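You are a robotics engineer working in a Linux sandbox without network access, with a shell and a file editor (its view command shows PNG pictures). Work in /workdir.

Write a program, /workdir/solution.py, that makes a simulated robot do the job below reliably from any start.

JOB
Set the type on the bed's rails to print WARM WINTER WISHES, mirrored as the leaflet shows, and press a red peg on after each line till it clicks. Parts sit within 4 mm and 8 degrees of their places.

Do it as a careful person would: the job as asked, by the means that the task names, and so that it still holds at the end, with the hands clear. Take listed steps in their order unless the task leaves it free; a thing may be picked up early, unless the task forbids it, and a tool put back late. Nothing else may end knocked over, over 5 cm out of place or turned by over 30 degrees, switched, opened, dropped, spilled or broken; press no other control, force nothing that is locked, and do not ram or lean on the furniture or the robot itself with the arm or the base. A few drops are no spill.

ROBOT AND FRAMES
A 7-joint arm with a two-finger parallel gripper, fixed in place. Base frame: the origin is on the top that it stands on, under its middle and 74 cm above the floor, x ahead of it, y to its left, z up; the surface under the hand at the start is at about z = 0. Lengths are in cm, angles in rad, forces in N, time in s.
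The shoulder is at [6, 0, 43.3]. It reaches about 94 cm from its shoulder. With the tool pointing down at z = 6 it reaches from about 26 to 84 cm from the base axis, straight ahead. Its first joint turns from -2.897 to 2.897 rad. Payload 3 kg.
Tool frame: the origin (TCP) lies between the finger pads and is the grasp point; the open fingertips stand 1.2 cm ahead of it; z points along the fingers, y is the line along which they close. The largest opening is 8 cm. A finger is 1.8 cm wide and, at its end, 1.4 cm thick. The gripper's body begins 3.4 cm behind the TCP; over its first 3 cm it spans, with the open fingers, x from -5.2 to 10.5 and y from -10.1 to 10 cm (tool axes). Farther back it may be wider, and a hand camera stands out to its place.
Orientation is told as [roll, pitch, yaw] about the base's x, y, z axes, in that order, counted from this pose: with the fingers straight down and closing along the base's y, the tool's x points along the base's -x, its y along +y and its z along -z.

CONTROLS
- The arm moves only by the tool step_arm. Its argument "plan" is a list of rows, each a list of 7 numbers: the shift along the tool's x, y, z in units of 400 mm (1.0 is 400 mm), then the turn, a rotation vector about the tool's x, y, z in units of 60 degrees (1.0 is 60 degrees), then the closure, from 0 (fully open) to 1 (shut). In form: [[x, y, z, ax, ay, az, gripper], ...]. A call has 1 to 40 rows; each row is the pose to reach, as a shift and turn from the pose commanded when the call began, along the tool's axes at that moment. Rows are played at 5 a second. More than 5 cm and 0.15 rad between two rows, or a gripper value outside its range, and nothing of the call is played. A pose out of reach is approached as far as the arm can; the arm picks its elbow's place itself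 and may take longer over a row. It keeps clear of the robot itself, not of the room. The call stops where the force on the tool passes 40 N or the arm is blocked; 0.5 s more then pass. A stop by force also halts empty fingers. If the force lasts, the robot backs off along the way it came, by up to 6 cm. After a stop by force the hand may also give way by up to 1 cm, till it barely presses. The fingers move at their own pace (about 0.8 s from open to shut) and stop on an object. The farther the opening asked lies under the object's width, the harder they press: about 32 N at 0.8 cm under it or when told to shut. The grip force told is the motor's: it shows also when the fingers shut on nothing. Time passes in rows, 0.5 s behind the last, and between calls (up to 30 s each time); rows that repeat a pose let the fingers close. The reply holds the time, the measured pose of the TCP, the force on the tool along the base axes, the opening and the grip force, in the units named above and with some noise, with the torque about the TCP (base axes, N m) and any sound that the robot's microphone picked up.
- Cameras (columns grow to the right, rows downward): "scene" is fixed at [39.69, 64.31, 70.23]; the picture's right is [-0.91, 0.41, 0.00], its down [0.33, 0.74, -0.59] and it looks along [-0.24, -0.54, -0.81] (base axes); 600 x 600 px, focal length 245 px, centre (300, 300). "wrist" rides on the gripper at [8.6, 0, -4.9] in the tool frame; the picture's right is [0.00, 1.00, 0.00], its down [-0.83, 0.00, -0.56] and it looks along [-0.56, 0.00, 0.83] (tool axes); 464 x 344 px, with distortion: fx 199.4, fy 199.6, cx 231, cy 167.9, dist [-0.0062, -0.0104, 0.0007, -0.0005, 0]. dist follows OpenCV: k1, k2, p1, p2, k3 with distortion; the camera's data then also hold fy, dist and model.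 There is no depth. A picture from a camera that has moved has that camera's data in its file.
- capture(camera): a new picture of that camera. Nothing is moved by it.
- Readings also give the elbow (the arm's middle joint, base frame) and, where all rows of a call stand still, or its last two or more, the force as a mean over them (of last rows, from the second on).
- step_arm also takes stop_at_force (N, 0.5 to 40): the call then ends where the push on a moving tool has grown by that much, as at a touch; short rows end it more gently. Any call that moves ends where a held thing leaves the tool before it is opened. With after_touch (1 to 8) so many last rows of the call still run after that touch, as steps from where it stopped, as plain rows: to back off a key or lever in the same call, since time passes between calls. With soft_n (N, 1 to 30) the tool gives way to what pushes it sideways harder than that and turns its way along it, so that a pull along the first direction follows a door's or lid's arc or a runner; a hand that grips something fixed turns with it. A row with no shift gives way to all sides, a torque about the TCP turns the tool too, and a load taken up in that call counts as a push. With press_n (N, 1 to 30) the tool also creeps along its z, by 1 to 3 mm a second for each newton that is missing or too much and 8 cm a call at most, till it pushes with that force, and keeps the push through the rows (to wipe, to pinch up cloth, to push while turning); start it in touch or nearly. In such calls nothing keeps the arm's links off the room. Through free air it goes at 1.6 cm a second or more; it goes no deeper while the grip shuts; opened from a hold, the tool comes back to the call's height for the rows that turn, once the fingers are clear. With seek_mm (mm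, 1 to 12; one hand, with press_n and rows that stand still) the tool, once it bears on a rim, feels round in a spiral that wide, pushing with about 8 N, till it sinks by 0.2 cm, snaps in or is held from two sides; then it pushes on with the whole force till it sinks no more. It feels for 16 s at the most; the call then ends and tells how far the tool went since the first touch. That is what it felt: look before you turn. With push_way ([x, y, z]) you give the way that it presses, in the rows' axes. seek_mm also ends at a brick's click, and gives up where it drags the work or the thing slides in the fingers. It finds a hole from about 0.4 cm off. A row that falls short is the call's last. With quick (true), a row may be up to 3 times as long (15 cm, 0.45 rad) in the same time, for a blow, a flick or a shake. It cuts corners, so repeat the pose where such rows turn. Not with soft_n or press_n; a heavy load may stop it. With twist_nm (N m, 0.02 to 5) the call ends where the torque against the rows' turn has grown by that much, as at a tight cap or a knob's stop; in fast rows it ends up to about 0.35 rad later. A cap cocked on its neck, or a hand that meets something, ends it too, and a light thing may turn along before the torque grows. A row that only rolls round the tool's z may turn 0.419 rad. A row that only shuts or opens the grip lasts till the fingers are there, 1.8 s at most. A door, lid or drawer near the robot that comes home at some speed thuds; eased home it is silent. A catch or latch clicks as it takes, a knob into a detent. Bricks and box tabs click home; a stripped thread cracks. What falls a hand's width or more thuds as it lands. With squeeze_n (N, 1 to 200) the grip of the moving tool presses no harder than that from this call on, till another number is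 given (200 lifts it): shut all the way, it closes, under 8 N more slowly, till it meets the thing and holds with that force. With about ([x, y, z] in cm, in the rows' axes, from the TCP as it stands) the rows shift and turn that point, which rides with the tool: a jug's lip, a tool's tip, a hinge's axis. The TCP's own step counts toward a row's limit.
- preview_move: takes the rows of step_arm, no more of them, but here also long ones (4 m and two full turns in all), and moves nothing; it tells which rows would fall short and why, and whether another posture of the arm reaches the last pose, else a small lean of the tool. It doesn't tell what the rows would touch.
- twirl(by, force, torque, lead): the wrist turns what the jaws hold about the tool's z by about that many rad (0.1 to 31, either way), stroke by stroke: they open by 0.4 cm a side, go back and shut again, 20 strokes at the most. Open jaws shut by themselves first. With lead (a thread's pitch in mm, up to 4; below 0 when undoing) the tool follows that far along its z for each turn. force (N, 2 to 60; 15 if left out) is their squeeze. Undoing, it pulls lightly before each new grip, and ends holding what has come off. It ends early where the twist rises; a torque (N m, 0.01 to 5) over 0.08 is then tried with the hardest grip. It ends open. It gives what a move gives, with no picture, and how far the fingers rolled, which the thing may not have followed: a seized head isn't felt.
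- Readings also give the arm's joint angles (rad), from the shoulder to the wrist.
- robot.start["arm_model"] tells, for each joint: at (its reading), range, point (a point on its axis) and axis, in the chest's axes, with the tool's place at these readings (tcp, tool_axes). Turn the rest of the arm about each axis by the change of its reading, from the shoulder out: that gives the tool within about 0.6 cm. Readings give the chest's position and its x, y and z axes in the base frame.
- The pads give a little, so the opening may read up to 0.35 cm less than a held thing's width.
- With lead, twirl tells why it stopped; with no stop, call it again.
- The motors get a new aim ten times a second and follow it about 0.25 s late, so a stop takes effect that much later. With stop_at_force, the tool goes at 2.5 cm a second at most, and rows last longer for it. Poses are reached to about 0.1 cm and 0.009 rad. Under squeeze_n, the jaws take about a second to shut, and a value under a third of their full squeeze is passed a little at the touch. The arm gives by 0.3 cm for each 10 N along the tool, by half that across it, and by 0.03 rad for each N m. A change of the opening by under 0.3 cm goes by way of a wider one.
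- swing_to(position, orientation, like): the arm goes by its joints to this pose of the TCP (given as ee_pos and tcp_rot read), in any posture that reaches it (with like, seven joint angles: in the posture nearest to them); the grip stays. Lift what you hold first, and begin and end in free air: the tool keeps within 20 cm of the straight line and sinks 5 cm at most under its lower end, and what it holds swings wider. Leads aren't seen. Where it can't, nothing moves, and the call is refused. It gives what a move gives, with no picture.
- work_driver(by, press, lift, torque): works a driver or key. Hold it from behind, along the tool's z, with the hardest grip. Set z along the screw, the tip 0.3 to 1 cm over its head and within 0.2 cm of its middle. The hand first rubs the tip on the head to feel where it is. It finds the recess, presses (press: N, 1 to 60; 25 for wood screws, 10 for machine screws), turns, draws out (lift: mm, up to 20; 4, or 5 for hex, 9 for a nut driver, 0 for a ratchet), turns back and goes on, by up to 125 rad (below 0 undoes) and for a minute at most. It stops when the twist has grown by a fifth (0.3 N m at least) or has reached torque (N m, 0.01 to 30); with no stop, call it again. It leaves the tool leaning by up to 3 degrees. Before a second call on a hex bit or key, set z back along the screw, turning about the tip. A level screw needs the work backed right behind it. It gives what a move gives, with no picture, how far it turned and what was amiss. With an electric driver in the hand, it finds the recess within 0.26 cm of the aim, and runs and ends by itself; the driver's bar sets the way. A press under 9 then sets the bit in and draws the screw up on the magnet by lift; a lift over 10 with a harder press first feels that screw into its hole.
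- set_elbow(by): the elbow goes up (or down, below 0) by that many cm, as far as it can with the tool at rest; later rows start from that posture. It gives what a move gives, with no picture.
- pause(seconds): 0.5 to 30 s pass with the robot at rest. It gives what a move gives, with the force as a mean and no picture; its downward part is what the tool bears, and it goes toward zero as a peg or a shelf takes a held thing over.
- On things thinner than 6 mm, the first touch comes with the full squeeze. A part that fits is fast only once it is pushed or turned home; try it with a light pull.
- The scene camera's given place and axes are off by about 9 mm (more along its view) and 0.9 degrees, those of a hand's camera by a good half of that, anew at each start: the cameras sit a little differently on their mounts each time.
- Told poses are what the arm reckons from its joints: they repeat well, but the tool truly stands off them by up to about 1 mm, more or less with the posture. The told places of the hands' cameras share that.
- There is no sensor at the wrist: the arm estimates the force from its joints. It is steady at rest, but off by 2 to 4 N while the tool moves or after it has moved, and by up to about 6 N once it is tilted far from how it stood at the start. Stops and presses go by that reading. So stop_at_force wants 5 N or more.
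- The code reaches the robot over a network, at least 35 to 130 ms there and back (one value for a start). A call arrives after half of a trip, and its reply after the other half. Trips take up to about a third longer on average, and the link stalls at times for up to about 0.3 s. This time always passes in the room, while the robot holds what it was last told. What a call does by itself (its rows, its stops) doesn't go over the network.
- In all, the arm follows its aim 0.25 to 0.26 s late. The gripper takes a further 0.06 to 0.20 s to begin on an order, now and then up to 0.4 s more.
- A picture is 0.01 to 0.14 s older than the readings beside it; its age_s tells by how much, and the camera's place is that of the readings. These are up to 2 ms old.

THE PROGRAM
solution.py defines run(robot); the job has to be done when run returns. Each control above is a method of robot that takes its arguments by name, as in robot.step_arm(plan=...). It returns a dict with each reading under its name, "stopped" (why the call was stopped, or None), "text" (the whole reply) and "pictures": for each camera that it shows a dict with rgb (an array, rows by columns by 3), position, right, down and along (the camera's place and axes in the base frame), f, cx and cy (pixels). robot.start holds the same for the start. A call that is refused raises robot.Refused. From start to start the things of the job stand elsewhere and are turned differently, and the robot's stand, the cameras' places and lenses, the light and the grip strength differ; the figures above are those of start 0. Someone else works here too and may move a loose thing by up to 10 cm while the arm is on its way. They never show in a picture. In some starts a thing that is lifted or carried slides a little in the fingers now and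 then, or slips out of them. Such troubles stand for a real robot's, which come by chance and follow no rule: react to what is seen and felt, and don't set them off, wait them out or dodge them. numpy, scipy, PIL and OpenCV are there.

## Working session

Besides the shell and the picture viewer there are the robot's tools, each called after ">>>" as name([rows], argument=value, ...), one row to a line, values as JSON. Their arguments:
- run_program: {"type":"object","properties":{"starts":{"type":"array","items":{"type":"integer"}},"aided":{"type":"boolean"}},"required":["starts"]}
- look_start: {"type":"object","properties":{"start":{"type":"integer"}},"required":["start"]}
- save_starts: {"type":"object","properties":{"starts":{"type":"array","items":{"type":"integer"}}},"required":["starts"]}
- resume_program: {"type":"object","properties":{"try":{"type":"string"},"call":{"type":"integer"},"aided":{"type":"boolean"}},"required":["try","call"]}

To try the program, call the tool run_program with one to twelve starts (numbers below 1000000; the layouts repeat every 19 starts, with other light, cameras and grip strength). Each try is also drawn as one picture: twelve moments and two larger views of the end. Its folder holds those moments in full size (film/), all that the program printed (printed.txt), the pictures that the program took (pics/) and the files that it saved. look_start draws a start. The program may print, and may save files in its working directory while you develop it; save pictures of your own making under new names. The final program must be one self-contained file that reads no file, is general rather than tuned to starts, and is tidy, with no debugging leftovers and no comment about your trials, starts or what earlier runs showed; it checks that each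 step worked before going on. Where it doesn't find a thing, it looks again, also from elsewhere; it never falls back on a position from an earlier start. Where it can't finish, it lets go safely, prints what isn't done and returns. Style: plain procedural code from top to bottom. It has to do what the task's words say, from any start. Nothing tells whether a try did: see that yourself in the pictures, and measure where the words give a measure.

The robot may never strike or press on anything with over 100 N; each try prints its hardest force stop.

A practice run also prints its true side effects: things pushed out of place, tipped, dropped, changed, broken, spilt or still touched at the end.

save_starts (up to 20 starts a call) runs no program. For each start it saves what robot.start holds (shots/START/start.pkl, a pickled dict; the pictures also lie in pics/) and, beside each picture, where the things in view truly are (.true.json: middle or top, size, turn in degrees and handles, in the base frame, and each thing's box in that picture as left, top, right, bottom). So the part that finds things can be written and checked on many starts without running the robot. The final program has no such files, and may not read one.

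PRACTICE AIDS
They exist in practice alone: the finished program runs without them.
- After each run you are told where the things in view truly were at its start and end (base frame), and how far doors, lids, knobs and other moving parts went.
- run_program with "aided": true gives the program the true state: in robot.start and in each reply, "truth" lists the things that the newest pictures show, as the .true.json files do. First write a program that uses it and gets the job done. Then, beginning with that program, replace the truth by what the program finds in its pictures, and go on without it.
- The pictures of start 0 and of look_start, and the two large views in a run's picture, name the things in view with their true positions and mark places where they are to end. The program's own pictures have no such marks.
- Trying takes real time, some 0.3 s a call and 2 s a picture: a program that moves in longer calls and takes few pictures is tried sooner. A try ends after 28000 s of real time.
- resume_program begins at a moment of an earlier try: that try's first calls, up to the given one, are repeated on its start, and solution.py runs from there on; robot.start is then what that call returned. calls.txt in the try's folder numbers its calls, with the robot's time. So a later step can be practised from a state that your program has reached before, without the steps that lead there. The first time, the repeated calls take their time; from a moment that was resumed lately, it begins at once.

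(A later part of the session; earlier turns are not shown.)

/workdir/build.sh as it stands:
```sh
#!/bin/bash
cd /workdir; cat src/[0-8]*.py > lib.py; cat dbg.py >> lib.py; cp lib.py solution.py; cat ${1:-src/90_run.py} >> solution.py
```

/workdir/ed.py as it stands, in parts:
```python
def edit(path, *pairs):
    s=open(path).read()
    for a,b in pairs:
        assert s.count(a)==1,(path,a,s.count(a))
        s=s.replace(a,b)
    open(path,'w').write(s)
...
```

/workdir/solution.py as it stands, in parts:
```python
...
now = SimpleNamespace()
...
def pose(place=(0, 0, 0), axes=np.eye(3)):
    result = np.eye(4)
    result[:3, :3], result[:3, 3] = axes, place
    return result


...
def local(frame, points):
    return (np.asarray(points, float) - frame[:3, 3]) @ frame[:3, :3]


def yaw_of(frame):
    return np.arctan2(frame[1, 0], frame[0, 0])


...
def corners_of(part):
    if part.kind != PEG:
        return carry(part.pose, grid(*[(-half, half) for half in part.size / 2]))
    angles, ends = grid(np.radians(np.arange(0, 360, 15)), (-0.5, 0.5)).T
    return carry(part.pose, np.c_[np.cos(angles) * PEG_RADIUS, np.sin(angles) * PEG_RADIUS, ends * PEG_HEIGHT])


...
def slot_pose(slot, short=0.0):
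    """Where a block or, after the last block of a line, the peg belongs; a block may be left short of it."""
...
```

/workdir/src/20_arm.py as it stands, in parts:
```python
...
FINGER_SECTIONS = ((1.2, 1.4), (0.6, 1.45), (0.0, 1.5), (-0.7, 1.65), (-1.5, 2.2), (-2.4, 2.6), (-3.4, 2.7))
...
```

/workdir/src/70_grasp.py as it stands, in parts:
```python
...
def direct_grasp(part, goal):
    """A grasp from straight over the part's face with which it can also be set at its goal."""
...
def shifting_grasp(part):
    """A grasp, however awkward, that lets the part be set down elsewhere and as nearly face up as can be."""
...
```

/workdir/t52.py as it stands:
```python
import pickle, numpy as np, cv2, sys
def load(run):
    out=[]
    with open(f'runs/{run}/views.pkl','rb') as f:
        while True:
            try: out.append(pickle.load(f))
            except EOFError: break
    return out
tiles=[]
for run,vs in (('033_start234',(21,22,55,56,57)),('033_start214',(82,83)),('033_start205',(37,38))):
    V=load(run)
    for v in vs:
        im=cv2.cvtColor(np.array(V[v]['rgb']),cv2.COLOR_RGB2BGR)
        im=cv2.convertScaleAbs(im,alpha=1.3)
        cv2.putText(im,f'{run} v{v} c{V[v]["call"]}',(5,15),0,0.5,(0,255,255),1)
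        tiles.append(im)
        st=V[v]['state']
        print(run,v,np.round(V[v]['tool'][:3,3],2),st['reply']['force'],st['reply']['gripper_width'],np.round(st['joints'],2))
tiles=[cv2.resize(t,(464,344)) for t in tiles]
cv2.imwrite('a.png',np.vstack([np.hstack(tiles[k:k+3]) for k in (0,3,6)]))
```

View /workdir/a.png

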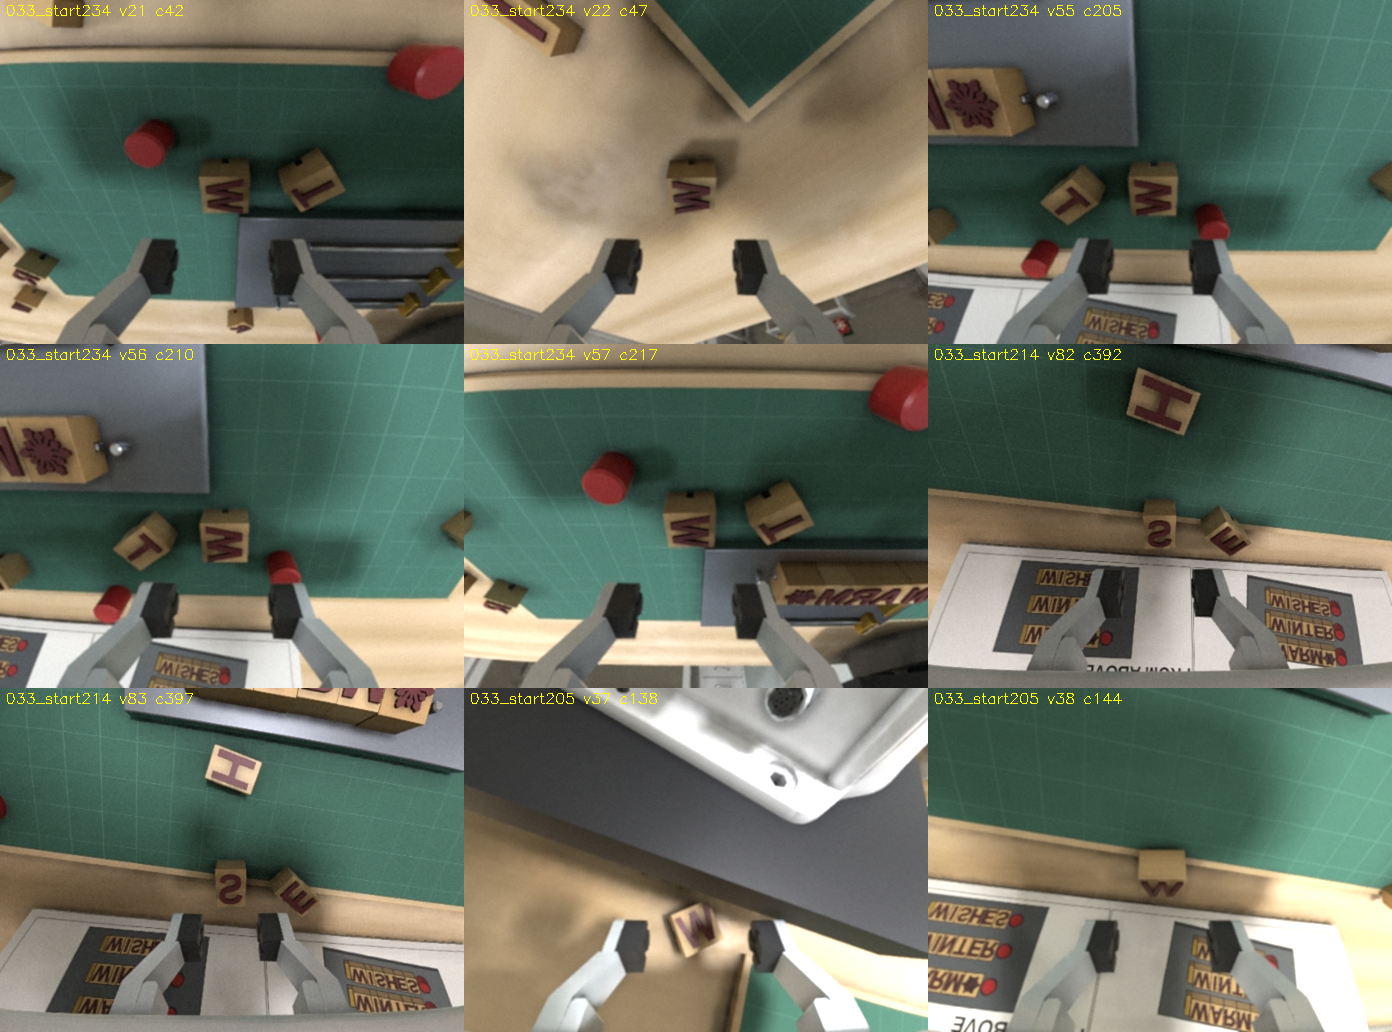

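```bash
cd /workdir && export OMP_NUM_THREADS=1 OPENBLAS_NUM_THREADS=1 && sed -n 1,155p src/20_arm.py && cat > t53.py <<'EOF'
import pickle, numpy as np, cv2, sys
import solution as S
from solution import *
from t52 import load
for run,vs in (('033_start234',(21,55,56,57)),('033_start214',(82,83))):
    V=load(run)
    for v in vs:
        st=V[v]['state']; tool=V[v]['tool']
        print(run,v,'opening',st['opening'])
        for p in st['parts']:
            q=local(tool,p.pose[:3,3])
            if np.hypot(*q[:2])<7:
                c=local(tool,corners_of(p))
                print('  ',p.kind,np.round(q,2),np.round(p.size,2),'yaw',round(np.degrees(yaw_of(p.pose))),'worth',round(p.worth,2), 'y range',np.round([c[:,1].min(),c[:,1].max()],2), np.round(c[np.abs(c[:,1]).argmin()],2))
EOF
python3 t53.py | tail -30
```

```text
# ---------------------------------------------------------------- the arm's model

def read_arm_model(start):
    model = start["arm_model"]
    chest = pose(start["chest position"], np.array(start["chest axes"]).T)
    now.joint_zero = np.array(model["at"])
    now.joint_range = np.array(model["range"])
    now.joint_points = carry(chest, model["point"])
    now.joint_axes = unit(np.array(model["axis"]) @ chest[:3, :3].T)
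    now.tool_zero = told_pose(start)


def told_pose(reply):
    return pose(reply["ee_pos"], Rotation.from_euler("xyz", reply["tcp_rot"]).as_matrix() @ DOWN)


def arm_shape(joints):
    """Tool poses, joint points and joint axes for rows of joint angles."""
    link = np.tile(np.eye(4), (len(joints), 1, 1))
    points, axes = [], []
    for k, (point, axis) in enumerate(zip(now.joint_points, now.joint_axes)):
        points.append(link[:, :3, :3] @ point + link[:, :3, 3])
        axes.append(link[:, :3, :3] @ axis)
        step = np.tile(np.eye(4), (len(joints), 1, 1))
        step[:, :3, :3] = Rotation.from_rotvec(np.outer(joints[:, k] - now.joint_zero[k], axis)).as_matrix()
        step[:, :3, 3] = point - step[:, :3, :3] @ point
        link = link @ step
    return link @ now.tool_zero, np.stack(points, 1), np.stack(axes, 1)


def solve_joints(tools, seeds=None):
    """Joint angles for many tool poses, and for each whether it is reached."""
    tools = np.asarray(tools)
    low, high = now.joint_range[:, 0] + 0.04, now.joint_range[:, 1] - 0.04
    if seeds is None:
        wrist = tools[:, :3, 3] - 20 * tools[:, :3, 2] - now.joint_points[0]
        heading = np.arctan2(wrist[:, 1], wrist[:, 0])
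        roll = heading - np.arctan2(-tools[:, 0, 1], tools[:, 1, 1])
        middle = (low[6] + high[6]) / 2
        seeds = np.tile([0, 0.4, 0, 2.2, 0, 0.5, 0], (len(tools), 1))
        seeds[:, 0], seeds[:, 6] = heading, (roll - middle + np.pi) % (2 * np.pi) - np.pi + middle
    joints = np.clip(np.broadcast_to(seeds, (len(tools), 7)), low, high)
    for step in range(30):
        reached, points, axes = arm_shape(joints)
        miss = np.hstack([(tools[:, :3, 3] - reached[:, :3, 3]) / 30,
                          rotation_vector(tools[:, :3, :3] @ reached[:, :3, :3].transpose(0, 2, 1))])
        slopes = np.concatenate([np.cross(axes, reached[:, None, :3, 3] - points) / 30, axes], 2)
        room = np.minimum(joints - low, high - joints)
        drift = 0.3 * np.clip(0.3 - room, 0, 1) * np.sign((low + high) / 2 - joints)
        drift[:, 2] -= 0.1 * joints[:, 2]
        drift *= step < 22
        wanted = miss - np.einsum("nk,nkj->nj", drift, slopes)
        weighted = slopes * np.clip(room / 0.1, 0.05, 1)[:, :, None]
        pull = np.linalg.solve(slopes.transpose(0, 2, 1) @ weighted + 1e-3 * np.eye(6), wanted[:, :, None])
        change = drift + (weighted @ pull)[:, :, 0]
        change *= 0.4 / np.maximum(np.abs(change).max(1, keepdims=True), 0.4)
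        joints = np.clip(joints + change, low, high)
    return joints, np.abs(miss).max(1) < 0.003


def posture_strain(joints):
    """Grows as joints near their limits, the arm nears its full stretch or the elbow swings out."""
    room = np.minimum(joints - now.joint_range[:, 0], now.joint_range[:, 1] - joints)
    return ((np.clip(1 - room / 0.3, 0, 1) ** 2).sum(1) + np.clip((0.95 - joints[:, 3]) / 0.4, 0, 2) ** 2
            + 2 * np.clip(np.abs(joints[:, 2]) - 0.35, 0, 1))


# ---------------------------------------------------------------- keeping clear

HAND_POINTS = np.vstack([
    box_skin((-2.2, -10.1, -5.4), (2.2, 10.1, -3.5), 1.7),
    box_skin((-3.2, -10.4, -10.5), (3.2, 10.4, -5.4), 3.5),
    box_skin((-5.2, -4.5, -10.5), (-3.2, 4.5, -5.0), 2.3),
    box_skin((7.2, -1.8, -7.6), (11.2, 1.8, -3.4), 1.8),
    box_skin((-6.5, -6.5, -15.5), (6.5, 6.5, -11.5), 6.5)])
FINGER_SECTIONS = ((1.2, 1.4), (0.6, 1.45), (0.0, 1.5), (-0.7, 1.65), (-1.5, 2.2), (-2.4, 2.6), (-3.4, 2.7))


def finger_points(opening):
    return np.array([(x, side * (opening / 2 + part * thick), z) for z, thick in FINGER_SECTIONS
                     for x in (-0.9, 0, 0.9) for part in (0, 0.5, 1) for side in (-1, 1)])


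def walls():
    """The back wall with what stands along it, and the side wall."""
    return [box((-200, 43, 0), (200, 200, 200), now.bed), box((-200, 31, 0), (-30, 43, 12), now.bed),
            box((48, 27, 0), (200, 43, 20), now.bed), box((69, -200, 0), (200, 200, 200), now.bed)]


def screens():
    """The leaflet and the plate that the robot stands on."""
    width, height = LEAFLET_SIZE
    return [box((-width / 2, 0, -30), (width / 2, height, 0), now.leaflet), box(*PLATE)]


def big_solids():
    """The walls and the screens, the table, the robot's own column and the post behind it."""
    return walls() + screens() + [box((-200, -200, -50), (200, 200, 0)), box((-10, -8, 10), (13.5, 8, 45)), box(*POST)]


def fixtures():
    """The mat, the bed and the stops."""
    middle, half = np.array(MAT_MIDDLE), np.array(MAT_SIZE) / 2 + MAT_RIM
    mat = box((*(middle - half), -5), (*(middle + half), MAT_TOP), now.bed)
    bed = box((-BED_SIZE[0] / 2, -BED_SIZE[1] / 2, -5), (BED_SIZE[0] / 2, BED_SIZE[1] / 2, BED_TOP), now.bed)
    return [mat, bed] + [box((STOP_FACE, rail - 1.5, 0), (STOP_FACE + STOP_SIZE[0], rail + 1.5, STOP_TOP), now.bed)
                         for rail in RAILS]


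def solid_of(part):
    return part.pose, part.size / 2


def small_solids(but=None):
    """The fixtures with the rails and the studs, and all known parts but one."""
    rails = [box((STOP_FACE - length, rail - 0.2, 0), (STOP_FACE, rail + 0.2, RAIL_TOP), now.bed)
             for length, rail in zip(RAIL_LENGTHS, RAILS)]
    studs = [box((stud - 0.3, rail - 0.3, 0), (stud + 0.3, rail + 0.3, STUD_TOP), now.bed)
             for stud, rail in zip(STUDS, RAILS)]
    parts = [solid_of(part) for part in now.parts if part is not but and part is not now.held]
    return fixtures() + rails + studs + parts


def clearance(tools, points, solids):
    """For each tool pose, the least distance from the given tool points to the solids."""
    tools = np.asarray(tools)
    spots = points @ tools[:, :3, :3].transpose(0, 2, 1) + tools[:, None, :3, 3]
    span = np.linalg.norm(points, axis=1).max()
    least = np.full(len(tools), 3.0)
    for solid in solids:
        near = box_distance(solid, tools[:, :3, 3]) < span + 3
        if near.any():
            least[near] = np.minimum(least[near], box_distance(solid, spots[near]).min(1))
    return least


def arm_clearance(joints):
    """For each posture, the least distance from the wrist, the forearm and the elbow to the big solids."""
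    tools, points, axes = arm_shape(joints)
    elbow, wrist, side = points[:, 3], points[:, 5], axes[:, 5]
    balls = np.stack([tools[:, :3, 3] - 17 * tools[:, :3, 2], tools[:, :3, 3] - 25 * tools[:, :3, 2],
                      wrist, wrist + 8 * side, 0.7 * wrist + 0.3 * elbow + 7 * side,
                      0.4 * wrist + 0.6 * elbow], 1)
    return np.min([box_distance(solid, balls).min(1) - 5.5 for solid in big_solids()]
                  + [box_distance(solid, elbow) - 11.5 for solid in walls()], 0)


def free_room(tools, joints, opening):
    """How far the whole robot stays from everything, beyond its safety margin."""
    points = np.vstack([HAND_POINTS, finger_points(opening)])
    if now.held:
        points = np.vstack([points, carry(now.grip, box_skin(-now.held.size / 2, now.held.size / 2, 1.0))])
    return np.minimum(clearance(tools, points, big_solids() + small_solids()), arm_clearance(joints)) - 1.2
033_start234 55 [35.4  41.06  8.03] [0.5, -2.0, -2.3] 3.65 [ 1.03  0.63 -0.06  2.24  0.39  0.36  0.59]
033_start234 56 [35.23 41.13  8.01] [0.4, -0.1, -0.5] 4.36 [ 1.03  0.63 -0.06  2.24  0.38  0.37  0.6 ]
033_start234 57 [35.16 41.1   8.  ] [-0.7, -0.6, -0.4] 4.36 [ 0.37  0.72  0.47  2.22 -0.58  0.41 -1.84]
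033_start214 82 [51.15 -8.71  7.92] [-0.1, 1.8, -0.7] 3.58 [-0.14  0.56 -0.03  2.44  0.12  0.13  0.36]
033_start214 83 [51.54 -8.89  8.06] [-0.1, -0.3, -1.0] 2.9 [-0.27  0.6   0.05  2.25  0.17  0.58  0.26]
033_start205 37 [  4.31 -15.58   7.38] [0.8, -1.2, -0.9] 5.03 [-1.16  0.6  -0.28  2.7   0.14  0.83 -0.46]
033_start205 38 [ 45.73 -43.58   7.68] [-0.1, -0.9, -0.1] 4.44 [-0.7   0.78 -0.13  1.93  0.28  0.52  0.34]
033_start234 21 opening 4.4
   o [ 3.09 -4.33  6.02] [2.16 2.16 2.2 ] yaw 21 worth 0.66 y range [-5.43 -3.24] [ 3.18 -3.24  7.1 ]
   W [-0.05 -0.05  5.9 ] [3.02 3.   2.3 ] yaw -180 worth 0.83 y range [-1.56  1.46] [-1.55  1.44  4.73]
   T [0.48 5.45 5.8 ] [2.35 3.   2.3 ] yaw 39 worth 0.74 y range [3.53 7.37] [0.49 3.53 4.68]
033_start234 55 opening 3.6999999999999975
   o [-3.64  4.23  5.66] [2.16 2.16 2.2 ] yaw 21 worth 0.66 y range [3.14 5.32] [-3.85  3.14  6.73]
   T [-0.93 -5.53  5.87] [2.35 3.   2.3 ] yaw 39 worth 0.74 y range [-7.44 -3.62] [-0.82 -3.62  4.73]
   W [-0.62 -0.05  5.95] [3.02 3.   2.3 ] yaw -179 worth 0.93 y range [-1.57  1.46] [-2.26  1.43  6.92]
033_start234 56 opening 4.4
   o [-3.83  4.2   5.57] [2.16 2.16 2.2 ] yaw 21 worth 0.66 y range [3.12 5.28] [-4.05  3.12  6.65]
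   T [-1.11 -5.55  5.88] [2.35 3.   2.3 ] yaw 39 worth 0.74 y range [-7.46 -3.64] [-1.28 -3.64  7.  ]
   W [-0.6  -0.04  5.93] [3.02 3.   2.3 ] yaw -179 worth 0.88 y range [-1.54  1.46] [1.04 1.46 4.97]
033_start234 57 opening 4.400000000000006
   o [ 3.82 -4.27  5.58] [2.16 2.16 2.2 ] yaw 21 worth 0.66 y range [-5.35 -3.19] [ 4.06 -3.19  6.65]
   T [1.29 5.54 5.82] [2.35 3.   2.3 ] yaw 39 worth 0.74 y range [3.63 7.44] [1.42 3.63 6.96]
   W [0.65 0.09 5.91] [3.02 3.   2.3 ] yaw -180 worth 0.82 y range [-1.42  1.59] [-0.71 -1.41  7.24]
033_start214 82 opening 3.580000000000005
   E [-0.83  5.14  5.89] [1.93 3.   2.3 ] yaw -79 worth 0.9 y range [3.38 6.91] [-0.55  3.38  7.03]
   S [-0.11  0.2   5.87] [2.18 3.   2.3 ] yaw 54 worth 0.96 y range [-0.9  1.3] [-1.62 -0.88  7.02]
033_start214 83 opening 2.8800000000000043
   H [6.1  0.28 8.19] [2.01 3.   2.3 ] yaw -56 worth 0.92 y range [-1.48  2.03] [ 7.83 -0.8   7.53]
   E [-2.2   5.05  5.62] [1.93 3.   2.3 ] yaw -79 worth 0.9 y range [3.29 6.81] [-2.27  3.29  6.8 ]
   S [-1.48  0.06  5.83] [2.18 3.   2.3 ] yaw 53 worth 1.03 y range [-1.03  1.16] [-0.39 -1.02  7.38]
```

```bash
cd /workdir && export OMP_NUM_THREADS=1 OPENBLAS_NUM_THREADS=1 && grep -n "finger_points\|FINGER_SECTIONS" src/* && cp -r src old/src_033 && cat ed.py && grep -n "W" runs/033_start205/log.txt | sed -n 1,60p | cut -c1-160 | tail -32
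```

```text
src/20_arm.py:78:FINGER_SECTIONS = ((1.2, 1.4), (0.6, 1.45), (0.0, 1.5), (-0.7, 1.65), (-1.5, 2.2), (-2.4, 2.6), (-3.4, 2.7))
src/20_arm.py:81:def finger_points(opening):
src/20_arm.py:82:    return np.array([(x, side * (opening / 2 + part * thick), z) for z, thick in FINGER_SECTIONS
src/20_arm.py:152:    points = np.vstack([HAND_POINTS, finger_points(opening)])
src/50_edges.py:17:            points = finger_points(view.opening)
src/50_edges.py:19:                for near, far in zip(FINGER_SECTIONS, FINGER_SECTIONS[1:]):
src/70_grasp.py:25:    tips = carry(tool, finger_points(span + 0.6)[:18])
src/70_grasp.py:48:                fingers[chosen] = np.minimum(fingers[chosen], clearance(sweep, finger_points(opening), solids))
src/70_grasp.py:67:    grasps = [grasp for grasp in grasps if clearance([grasp.tool], finger_points(grasp.span), neighbours)[0] > 0.05]
src/70_grasp.py:122:                hand_gap, finger_gap = (carry(tool, points)[:, 2].min() for points in (HAND_POINTS, finger_points(4.0)))
src/80_hand.py:228:        corners_of(now.held), carry(now.tool, finger_points(opening)), carry(now.tool, HAND_POINTS)))
src/80_hand.py:286:    tips = local(now.grip, finger_points(now.reply["gripper_width"]))
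def edit(path, *pairs):
    s=open(path).read()
    for a,b in pairs:
        assert s.count(a)==1,(path,a,s.count(a))
        s=s.replace(a,b)
    open(path,'w').write(s)
def between(path,a,b):
    s=open(path).read(); i=s.index(a); return s[i:s.index(b,i)] if b else s[i:]
33:[128 75 c51 v20] placed W 0.91 0.93 [-0.03, 0.01, -0.0] [-0.01, 0.08, 0.31] 0.0
95:[276 193 c136 v36] CHECK ('fill', (1, 0), 'W')
97:[281 198 c138 v37] again W W 3.02 0.98 0.95 [-0.09, 0.04, 0.0] tilt 0.05
99:[285 201 c140 v37] MISSED W
100:[287 202 c141 v37] CHECK ('fill', (1, 0), 'W')
102:[292 207 c144 v38] again W W 3.02 0.74 0.89 [-0.03, 0.07, 0.08] tilt 31.04
105:[300 213 c149 v39] grip W 0.6 [0.02, 0.02, -0.03] [0.02, -0.07, 0.04] 2.92
108:[306 216 c151 v40] grip W 0.68 [0.06, 0.03, 0.0] [0.07, 0.13, 0.1] 2.92
110:[316 223 c156 v41] again W W 3.02 0.91 0.95 [-0.05, 0.09, -0.16] tilt 0.13
111:[316 223 c156 v41] CHECK ('fill', (1, 0), 'W')
113:[319 227 c158 v42] again W W 3.02 0.97 0.97 [0.15, -0.15, 0.01] tilt 0.1
118:[338 241 c166 v43] grip W 0.65 [-0.2, -0.02, 0.03] [-0.01, -0.52, -0.02] 2.92
123:[355 252 c175 v44] placed W 0.85 0.9 [0.08, 0.06, -0.0] [0.0, -0.07, -0.04] 0.0
193:[601 416 c277 v59] CHECK ('fill', (2, 0), 'W')
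195:[614 428 c282 v60] again W W 3.02 0.98 0.94 [0.03, -0.01, -0.0] tilt 0.08
197:[617 430 c283 v60] CHECK ('fill', (2, 0), 'W')
199:[620 432 c285 v61] again W W 3.02 0.98 0.94 [-0.04, -0.01, -0.0] tilt 0.05
201:[623 434 c286 v61] CHECK ('fill', (2, 0), 'W')
203:[626 436 c288 v62] again W W 3.02 0.96 0.95 [0.0, 0.0, 0.0] tilt 0.06
206:[639 445 c293 v63] grip W 0.18 [0.06, 0.01, -0.06] [0.0, 0.09, 0.03] 2.96
209:[644 448 c295 v64] grip W 0.28 [0.29, -0.05, 0.63] [-0.08, -0.94, -0.07] 2.96
210:[654 456 c300 v65] again W W 3.02 0.81 0.94 [-0.34, 0.09, 0.12] tilt 0.04
211:[654 456 c300 v65] CHECK ('fill', (2, 0), 'W')
213:[658 461 c303 v66] again W W 3.02 0.9 0.94 [0.17, 0.02, 0.0] tilt 0.11
218:[674 475 c311 v67] grip W 0.68 [-0.09, -0.01, 0.08] [-0.09, 0.59, 0.1] 2.92
223:[694 486 c320 v68] placed W 0.86 0.91 [0.06, 0.01, -0.0] [-0.01, 0.08, 0.71] 0.0
300:[963 659 c434 v90] placed W 0.87 0.94 [0.01, 0.05, -0.0] [0.17, -0.15, 0.85] 0.0
308:[963 659 c434 v90] placed W 0.89 0.95 [0.15, 0.07, 0.0] [0.05, 0.07, -0.34] 0.0
315:[964 659 c434 v90] placed W 0.83 0.95 [0.07, 0.02, -0.0] [-0.04, -0.22, -0.24] 0.0
365:[1118 754 c497 v103] placed W 0.8 0.94 [-0.03, 0.04, -0.0] [0.22, -0.01, 0.91] 0.0
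372:[1118 754 c497 v103] placed W 0.87 0.95 [0.15, 0.06, -0.0] [0.03, 0.08, 0.03] 0.0
380:[1119 754 c497 v103] placed W 0.85 0.95 [0.1, 0.01, -0.0] [-0.21, -0.18, 0.11] 0.0
```

```bash
cd /workdir && sed -n 1,40p src/50_edges.py; sed -n 192,212p runs/033_start205/log.txt | cut -c1-180
```

```text
# ---------------------------------------------------------------- fitting models to edges

def tones(view):
    """The picture on a scale where its grain is about even."""
    if "tones" not in view.maps:
        view.maps["tones"] = np.sqrt(cv2.GaussianBlur(view.rgb.astype(np.float32), (0, 0), 0.5) + 4)
    return view.maps["tones"]


def open_view(view, margin=5):
    """1 where the picture shows the room and not the robot's hand."""
    if ("open", margin) not in view.maps:
        mask = np.ones(view.rgb.shape[:2], np.uint8)
        if view.on_hand:
            points = finger_points(view.opening)
            for side in (-1, 1):
                for near, far in zip(FINGER_SECTIONS, FINGER_SECTIONS[1:]):
                    piece = points[(points[:, 1] * side >= 0) & np.isin(points[:, 2], (near[0], far[0]))]
                    corners = cv2.convexHull(project(view, carry(view.tool, piece)).astype(np.int32))
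                    cv2.fillConvexPoly(mask, corners, 0)
            body = carry(view.tool, [(2.2, 0, -3.7)])
            mask[int(project(view, body)[0, 1]):] = 0
        mask = cv2.erode(mask, np.ones((2 * margin + 1,) * 2, np.uint8)).astype(np.float32)
        mask[[0, -1]] = mask[:, [0, -1]] = 0
        view.maps["open", margin] = mask
    return view.maps["open", margin]


def edge_points(segments, spacing, inset=0.0):
    """Points along straight edges, the edges' directions there and each point's edge number."""
    points, directions, numbers = [], [], []
    for number, (start, end) in enumerate(np.asarray(segments, float)):
        length = np.linalg.norm(end - start)
        count = max(1, round((length - 2 * inset) / spacing))
        along = inset + (np.arange(count) + 0.5) * (length - 2 * inset) / count
        points.append(start + along[:, None] * unit(end - start))
        directions.append(np.tile(unit(end - start), (count, 1)))
        numbers += [number] * count
[601 416 c277 v59] placed R 0.88 0.97 [0.03, -0.02, 0.0] [-0.15, -0.01, 0.06] 0.0
[601 416 c277 v59] CHECK ('fill', (2, 0), 'W')
[602 416 c277 v59] travel 2 -0.07 97
[614 428 c282 v60] again W W 3.02 0.98 0.94 [0.03, -0.01, -0.0] tilt 0.08
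[615 428 c282 v60] travel 2 0.0 16
[617 430 c283 v60] CHECK ('fill', (2, 0), 'W')
[618 430 c283 v60] travel 2 0.0 16
[620 432 c285 v61] again W W 3.02 0.98 0.94 [-0.04, -0.01, -0.0] tilt 0.05
[621 432 c285 v61] travel 2 0.0 16
[623 434 c286 v61] CHECK ('fill', (2, 0), 'W')
[624 434 c286 v61] travel 2 0.0 16
[626 436 c288 v62] again W W 3.02 0.96 0.95 [0.0, 0.0, 0.0] tilt 0.06
[629 436 c288 v62] travel 2 0.0 18
[635 443 c291 v62] shut 2.96 3.02 5.13 48.86 [0.6, -2.9, 4.0]
[639 445 c293 v63] grip W 0.18 [0.06, 0.01, -0.06] [0.0, 0.09, 0.03] 2.96
[639 445 c293 v63] aside [19.24, 12.46, 3.04] 47.17 0.0
[639 445 c293 v63] travel 0 0.0 30
[644 448 c295 v64] grip W 0.28 [0.29, -0.05, 0.63] [-0.08, -0.94, -0.07] 2.96
[654 456 c300 v65] again W W 3.02 0.81 0.94 [-0.34, 0.09, 0.12] tilt 0.04
[654 456 c300 v65] CHECK ('fill', (2, 0), 'W')
[654 456 c300 v65] travel 0 0.12 34
```

```bash
cd /workdir && export OMP_NUM_THREADS=1 OPENBLAS_NUM_THREADS=1 && python3 - <<'EOF'
from ed import *
edit('src/20_arm.py',
("""FINGER_SECTIONS = ((1.2, 1.4), (0.6, 1.45), (0.0, 1.5), (-0.7, 1.65), (-1.5, 2.2), (-2.4, 2.6), (-3.4, 2.7))
""","""FINGER_SECTIONS = ((1.2, 1.4), (0.6, 1.45), (0.0, 1.5), (-0.7, 1.65), (-1.5, 2.2), (-2.4, 2.6), (-3.4, 2.7))
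FINGER_OUTLINE = [*product((-0.9, 0.9), (0, 0.25, 0.5, 0.75)), *product(np.linspace(-0.9, 0.9, 7), [1]), (0, 0), (0, 0.5)]
"""),
("""def finger_points(opening):
    return np.array([(x, side * (opening / 2 + part * thick), z) for z, thick in FINGER_SECTIONS
                     for x in (-0.9, 0, 0.9) for part in (0, 0.5, 1) for side in (-1, 1)])
""","""def finger_points(opening, sections=FINGER_SECTIONS):
    return np.array([(x, side * (opening / 2 + part * thick), z) for z, thick in sections
                     for x, part in FINGER_OUTLINE for side in (-1, 1)])
"""))
edit('src/70_grasp.py',("finger_points(span + 0.6)[:18]","finger_points(span + 0.6, FINGER_SECTIONS[:1])"))
EOF
grep -n FINGER_OUTLINE src/20_arm.py | awk '{print length($0)}'
cp solution.py /tmp/sol_old.py; ./build.sh; cat > t54.py <<'EOF'
import pickle, numpy as np, sys, time, importlib.util
def mod(p,n):
    s=importlib.util.spec_from_file_location(n,p); m=importlib.util.module_from_spec(s); s.loader.exec_module(m); return m
def load(run):
    out=[]
    with open(f'runs/{run}/views.pkl','rb') as f:
        while True:
            try: out.append(pickle.load(f))
            except EOFError: break
    return out
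for name in ('/tmp/sol_old.py','solution.py'):
  S=mod(name,'m'); print(name)
  for run,vs,kind,slot in (('033_start234',(21,55,56),'W',(1,0)),('033_start214',(82,),'S',(2,2))):
    V=load(run)
    for v in vs:
        st=V[v]['state']; tool=V[v]['tool']
        vars(S.now).update(st); S.now.shunned=[]
        p=min((p for p in st['parts'] if p.kind==kind),key=lambda p:np.linalg.norm(p.pose[:3,3]-tool[:3,3]))
        t=time.time(); g=S.direct_grasp(p,S.slot_pose(slot)); t1=time.time()-t
        t=time.time(); h=S.shifting_grasp(p); t2=time.time()-t
        print(run,v,'direct',g and (round(g.total,2),round(g.opening,2)),round(t1,2),'shift',h and (round(h.total,2),round(h.opening,2)),round(t2,2))
EOF
python3 t54.py
```

```text
125
75
/tmp/sol_old.py
033_start234 21 direct None 0.01 shift (np.float64(0.13), np.float64(4.4)) 0.15
033_start234 55 direct None 0.01 shift (np.float64(0.43), np.float64(4.42)) 0.16
033_start234 56 direct None 0.01 shift (np.float64(0.09), np.float64(4.4)) 0.15
033_start214 82 direct None 0.04 shift (np.float64(0.03), np.float64(3.58)) 0.15
solution.py
033_start234 21 direct None 0.01 shift (np.float64(0.76), np.float64(4.42)) 0.17
033_start234 55 direct None 0.01 shift (np.float64(0.43), np.float64(4.42)) 0.18
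033_start234 56 direct None 0.01 shift (np.float64(0.89), np.float64(4.42)) 0.17
033_start214 82 direct None 0.05 shift (np.float64(0.43), np.float64(2.88)) 0.21
```

```bash
cd /workdir && export OMP_NUM_THREADS=1 OPENBLAS_NUM_THREADS=1 && python3 - <<'EOF'
from ed import *
edit('src/20_arm.py',
("""FINGER_OUTLINE = [*product((-0.9, 0.9), (0, 0.25, 0.5, 0.75)), *product(np.linspace(-0.9, 0.9, 7), [1]), (0, 0), (0, 0.5)]
""","""FINGER_OUTLINE = [*product((-0.9, 0, 0.9), (0, 0.5)), *product((-0.9, 0.9), (0.25, 0.75)),
                  *product(np.linspace(-0.9, 0.9, 7), [1])]
"""))
EOF
./build.sh; sed -i 's/S.slot_pose(slot));/S.slot_pose(slot,S.entry_of(slot)));/' t54.py; python3 t54.py; sed -n 8,32p src/70_grasp.py | head -3; python3 - <<'EOF'
import pickle,numpy as np,solution as S
from t54 import load
EOF
```

```text
/tmp/sol_old.py
033_start234 21 direct (np.float64(0.86), np.float64(4.4)) 0.05 shift (np.float64(0.13), np.float64(4.4)) 0.14
033_start234 55 direct (np.float64(1.03), np.float64(3.7)) 0.08 shift (np.float64(0.43), np.float64(4.42)) 0.15
033_start234 56 direct (np.float64(0.77), np.float64(4.4)) 0.06 shift (np.float64(0.09), np.float64(4.4)) 0.15
033_start214 82 direct None 0.05 shift (np.float64(0.03), np.float64(3.58)) 0.14
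solution.py
033_start234 21 direct (np.float64(1.13), np.float64(3.7)) 0.06 shift (np.float64(0.76), np.float64(4.42)) 0.17
033_start234 55 direct (np.float64(1.03), np.float64(3.7)) 0.06 shift (np.float64(0.43), np.float64(4.42)) 0.17
033_start234 56 direct (np.float64(1.03), np.float64(3.7)) 0.06 shift (np.float64(0.89), np.float64(4.42)) 0.17
033_start214 82 direct None 0.05 shift (np.float64(0.43), np.float64(2.88)) 0.2
    for spin in np.radians(np.arange(0, 90, 15)) if part.kind == PEG else [0]:
        ways = (part.pose[:3, :3] @ turn(z=spin)).T
        for k, side in product(range(3), (-1, 1)):
/tmp/sol_old.py
033_start234 21 direct (np.float64(0.86), np.float64(4.4)) 0.05 shift (np.float64(0.13), np.float64(4.4)) 0.15
033_start234 55 direct (np.float64(1.03), np.float64(3.7)) 0.08 shift (np.float64(0.43), np.float64(4.42)) 0.15
033_start234 56 direct (np.float64(0.77), np.float64(4.4)) 0.05 shift (np.float64(0.09), np.float64(4.4)) 0.15
033_start214 82 direct None 0.04 shift (np.float64(0.03), np.float64(3.58)) 0.14
solution.py
033_start234 21 direct (np.float64(1.13), np.float64(3.7)) 0.06 shift (np.float64(0.76), np.float64(4.42)) 0.17
033_start234 55 direct (np.float64(1.03), np.float64(3.7)) 0.06 shift (np.float64(0.43), np.float64(4.42)) 0.17
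033_start234 56 direct (np.float64(1.03), np.float64(3.7)) 0.06 shift (np.float64(0.89), np.float64(4.42)) 0.17
033_start214 82 direct None 0.05 shift (np.float64(0.43), np.float64(2.88)) 0.2
```

```bash
cd /workdir && export OMP_NUM_THREADS=1 OPENBLAS_NUM_THREADS=1 && python3 final.py && python3 -c "import solution; print('ok')" && wc -l solution.py && grep -n "DBG\|SAVE\|CHECK\|COUNTED\|open(\|pickle\|truth" solution.py; grep -n "#" solution.py | cut -c1-140
```

```text
unused top ['run']
2063 lines; 0 over 120; max 120
ok
2062 solution.py
39:# Outlines of the mirrored letters in mm, clockwise, with their holes counterclockwise.
74:# Views that cover the bed and the table: the point in the bed's frame, the distance, the slant and the heading.
80:# What is known at the moment: the robot's last reply, the bed, the camera's mount, the parts and the one in the hand.
84:# ---------------------------------------------------------------- geometry
166:# ---------------------------------------------------------------- the arm's model
233:# ---------------------------------------------------------------- keeping clear
323:# ---------------------------------------------------------------- moving
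504:# ---------------------------------------------------------------- pictures
603:# ---------------------------------------------------------------- fitting models to edges
691:# ---------------------------------------------------------------- the bed, the leaflet and the camera's mount
774:# ---------------------------------------------------------------- fitting a part to pictures
998:# ---------------------------------------------------------------- finding parts
1344:# ---------------------------------------------------------------- choosing grasps and places
1531:# ---------------------------------------------------------------- keeping track of the parts
1633:# ---------------------------------------------------------------- taking and setting down
1758:# ---------------------------------------------------------------- seating the parts
2020:# ---------------------------------------------------------------- the job
```

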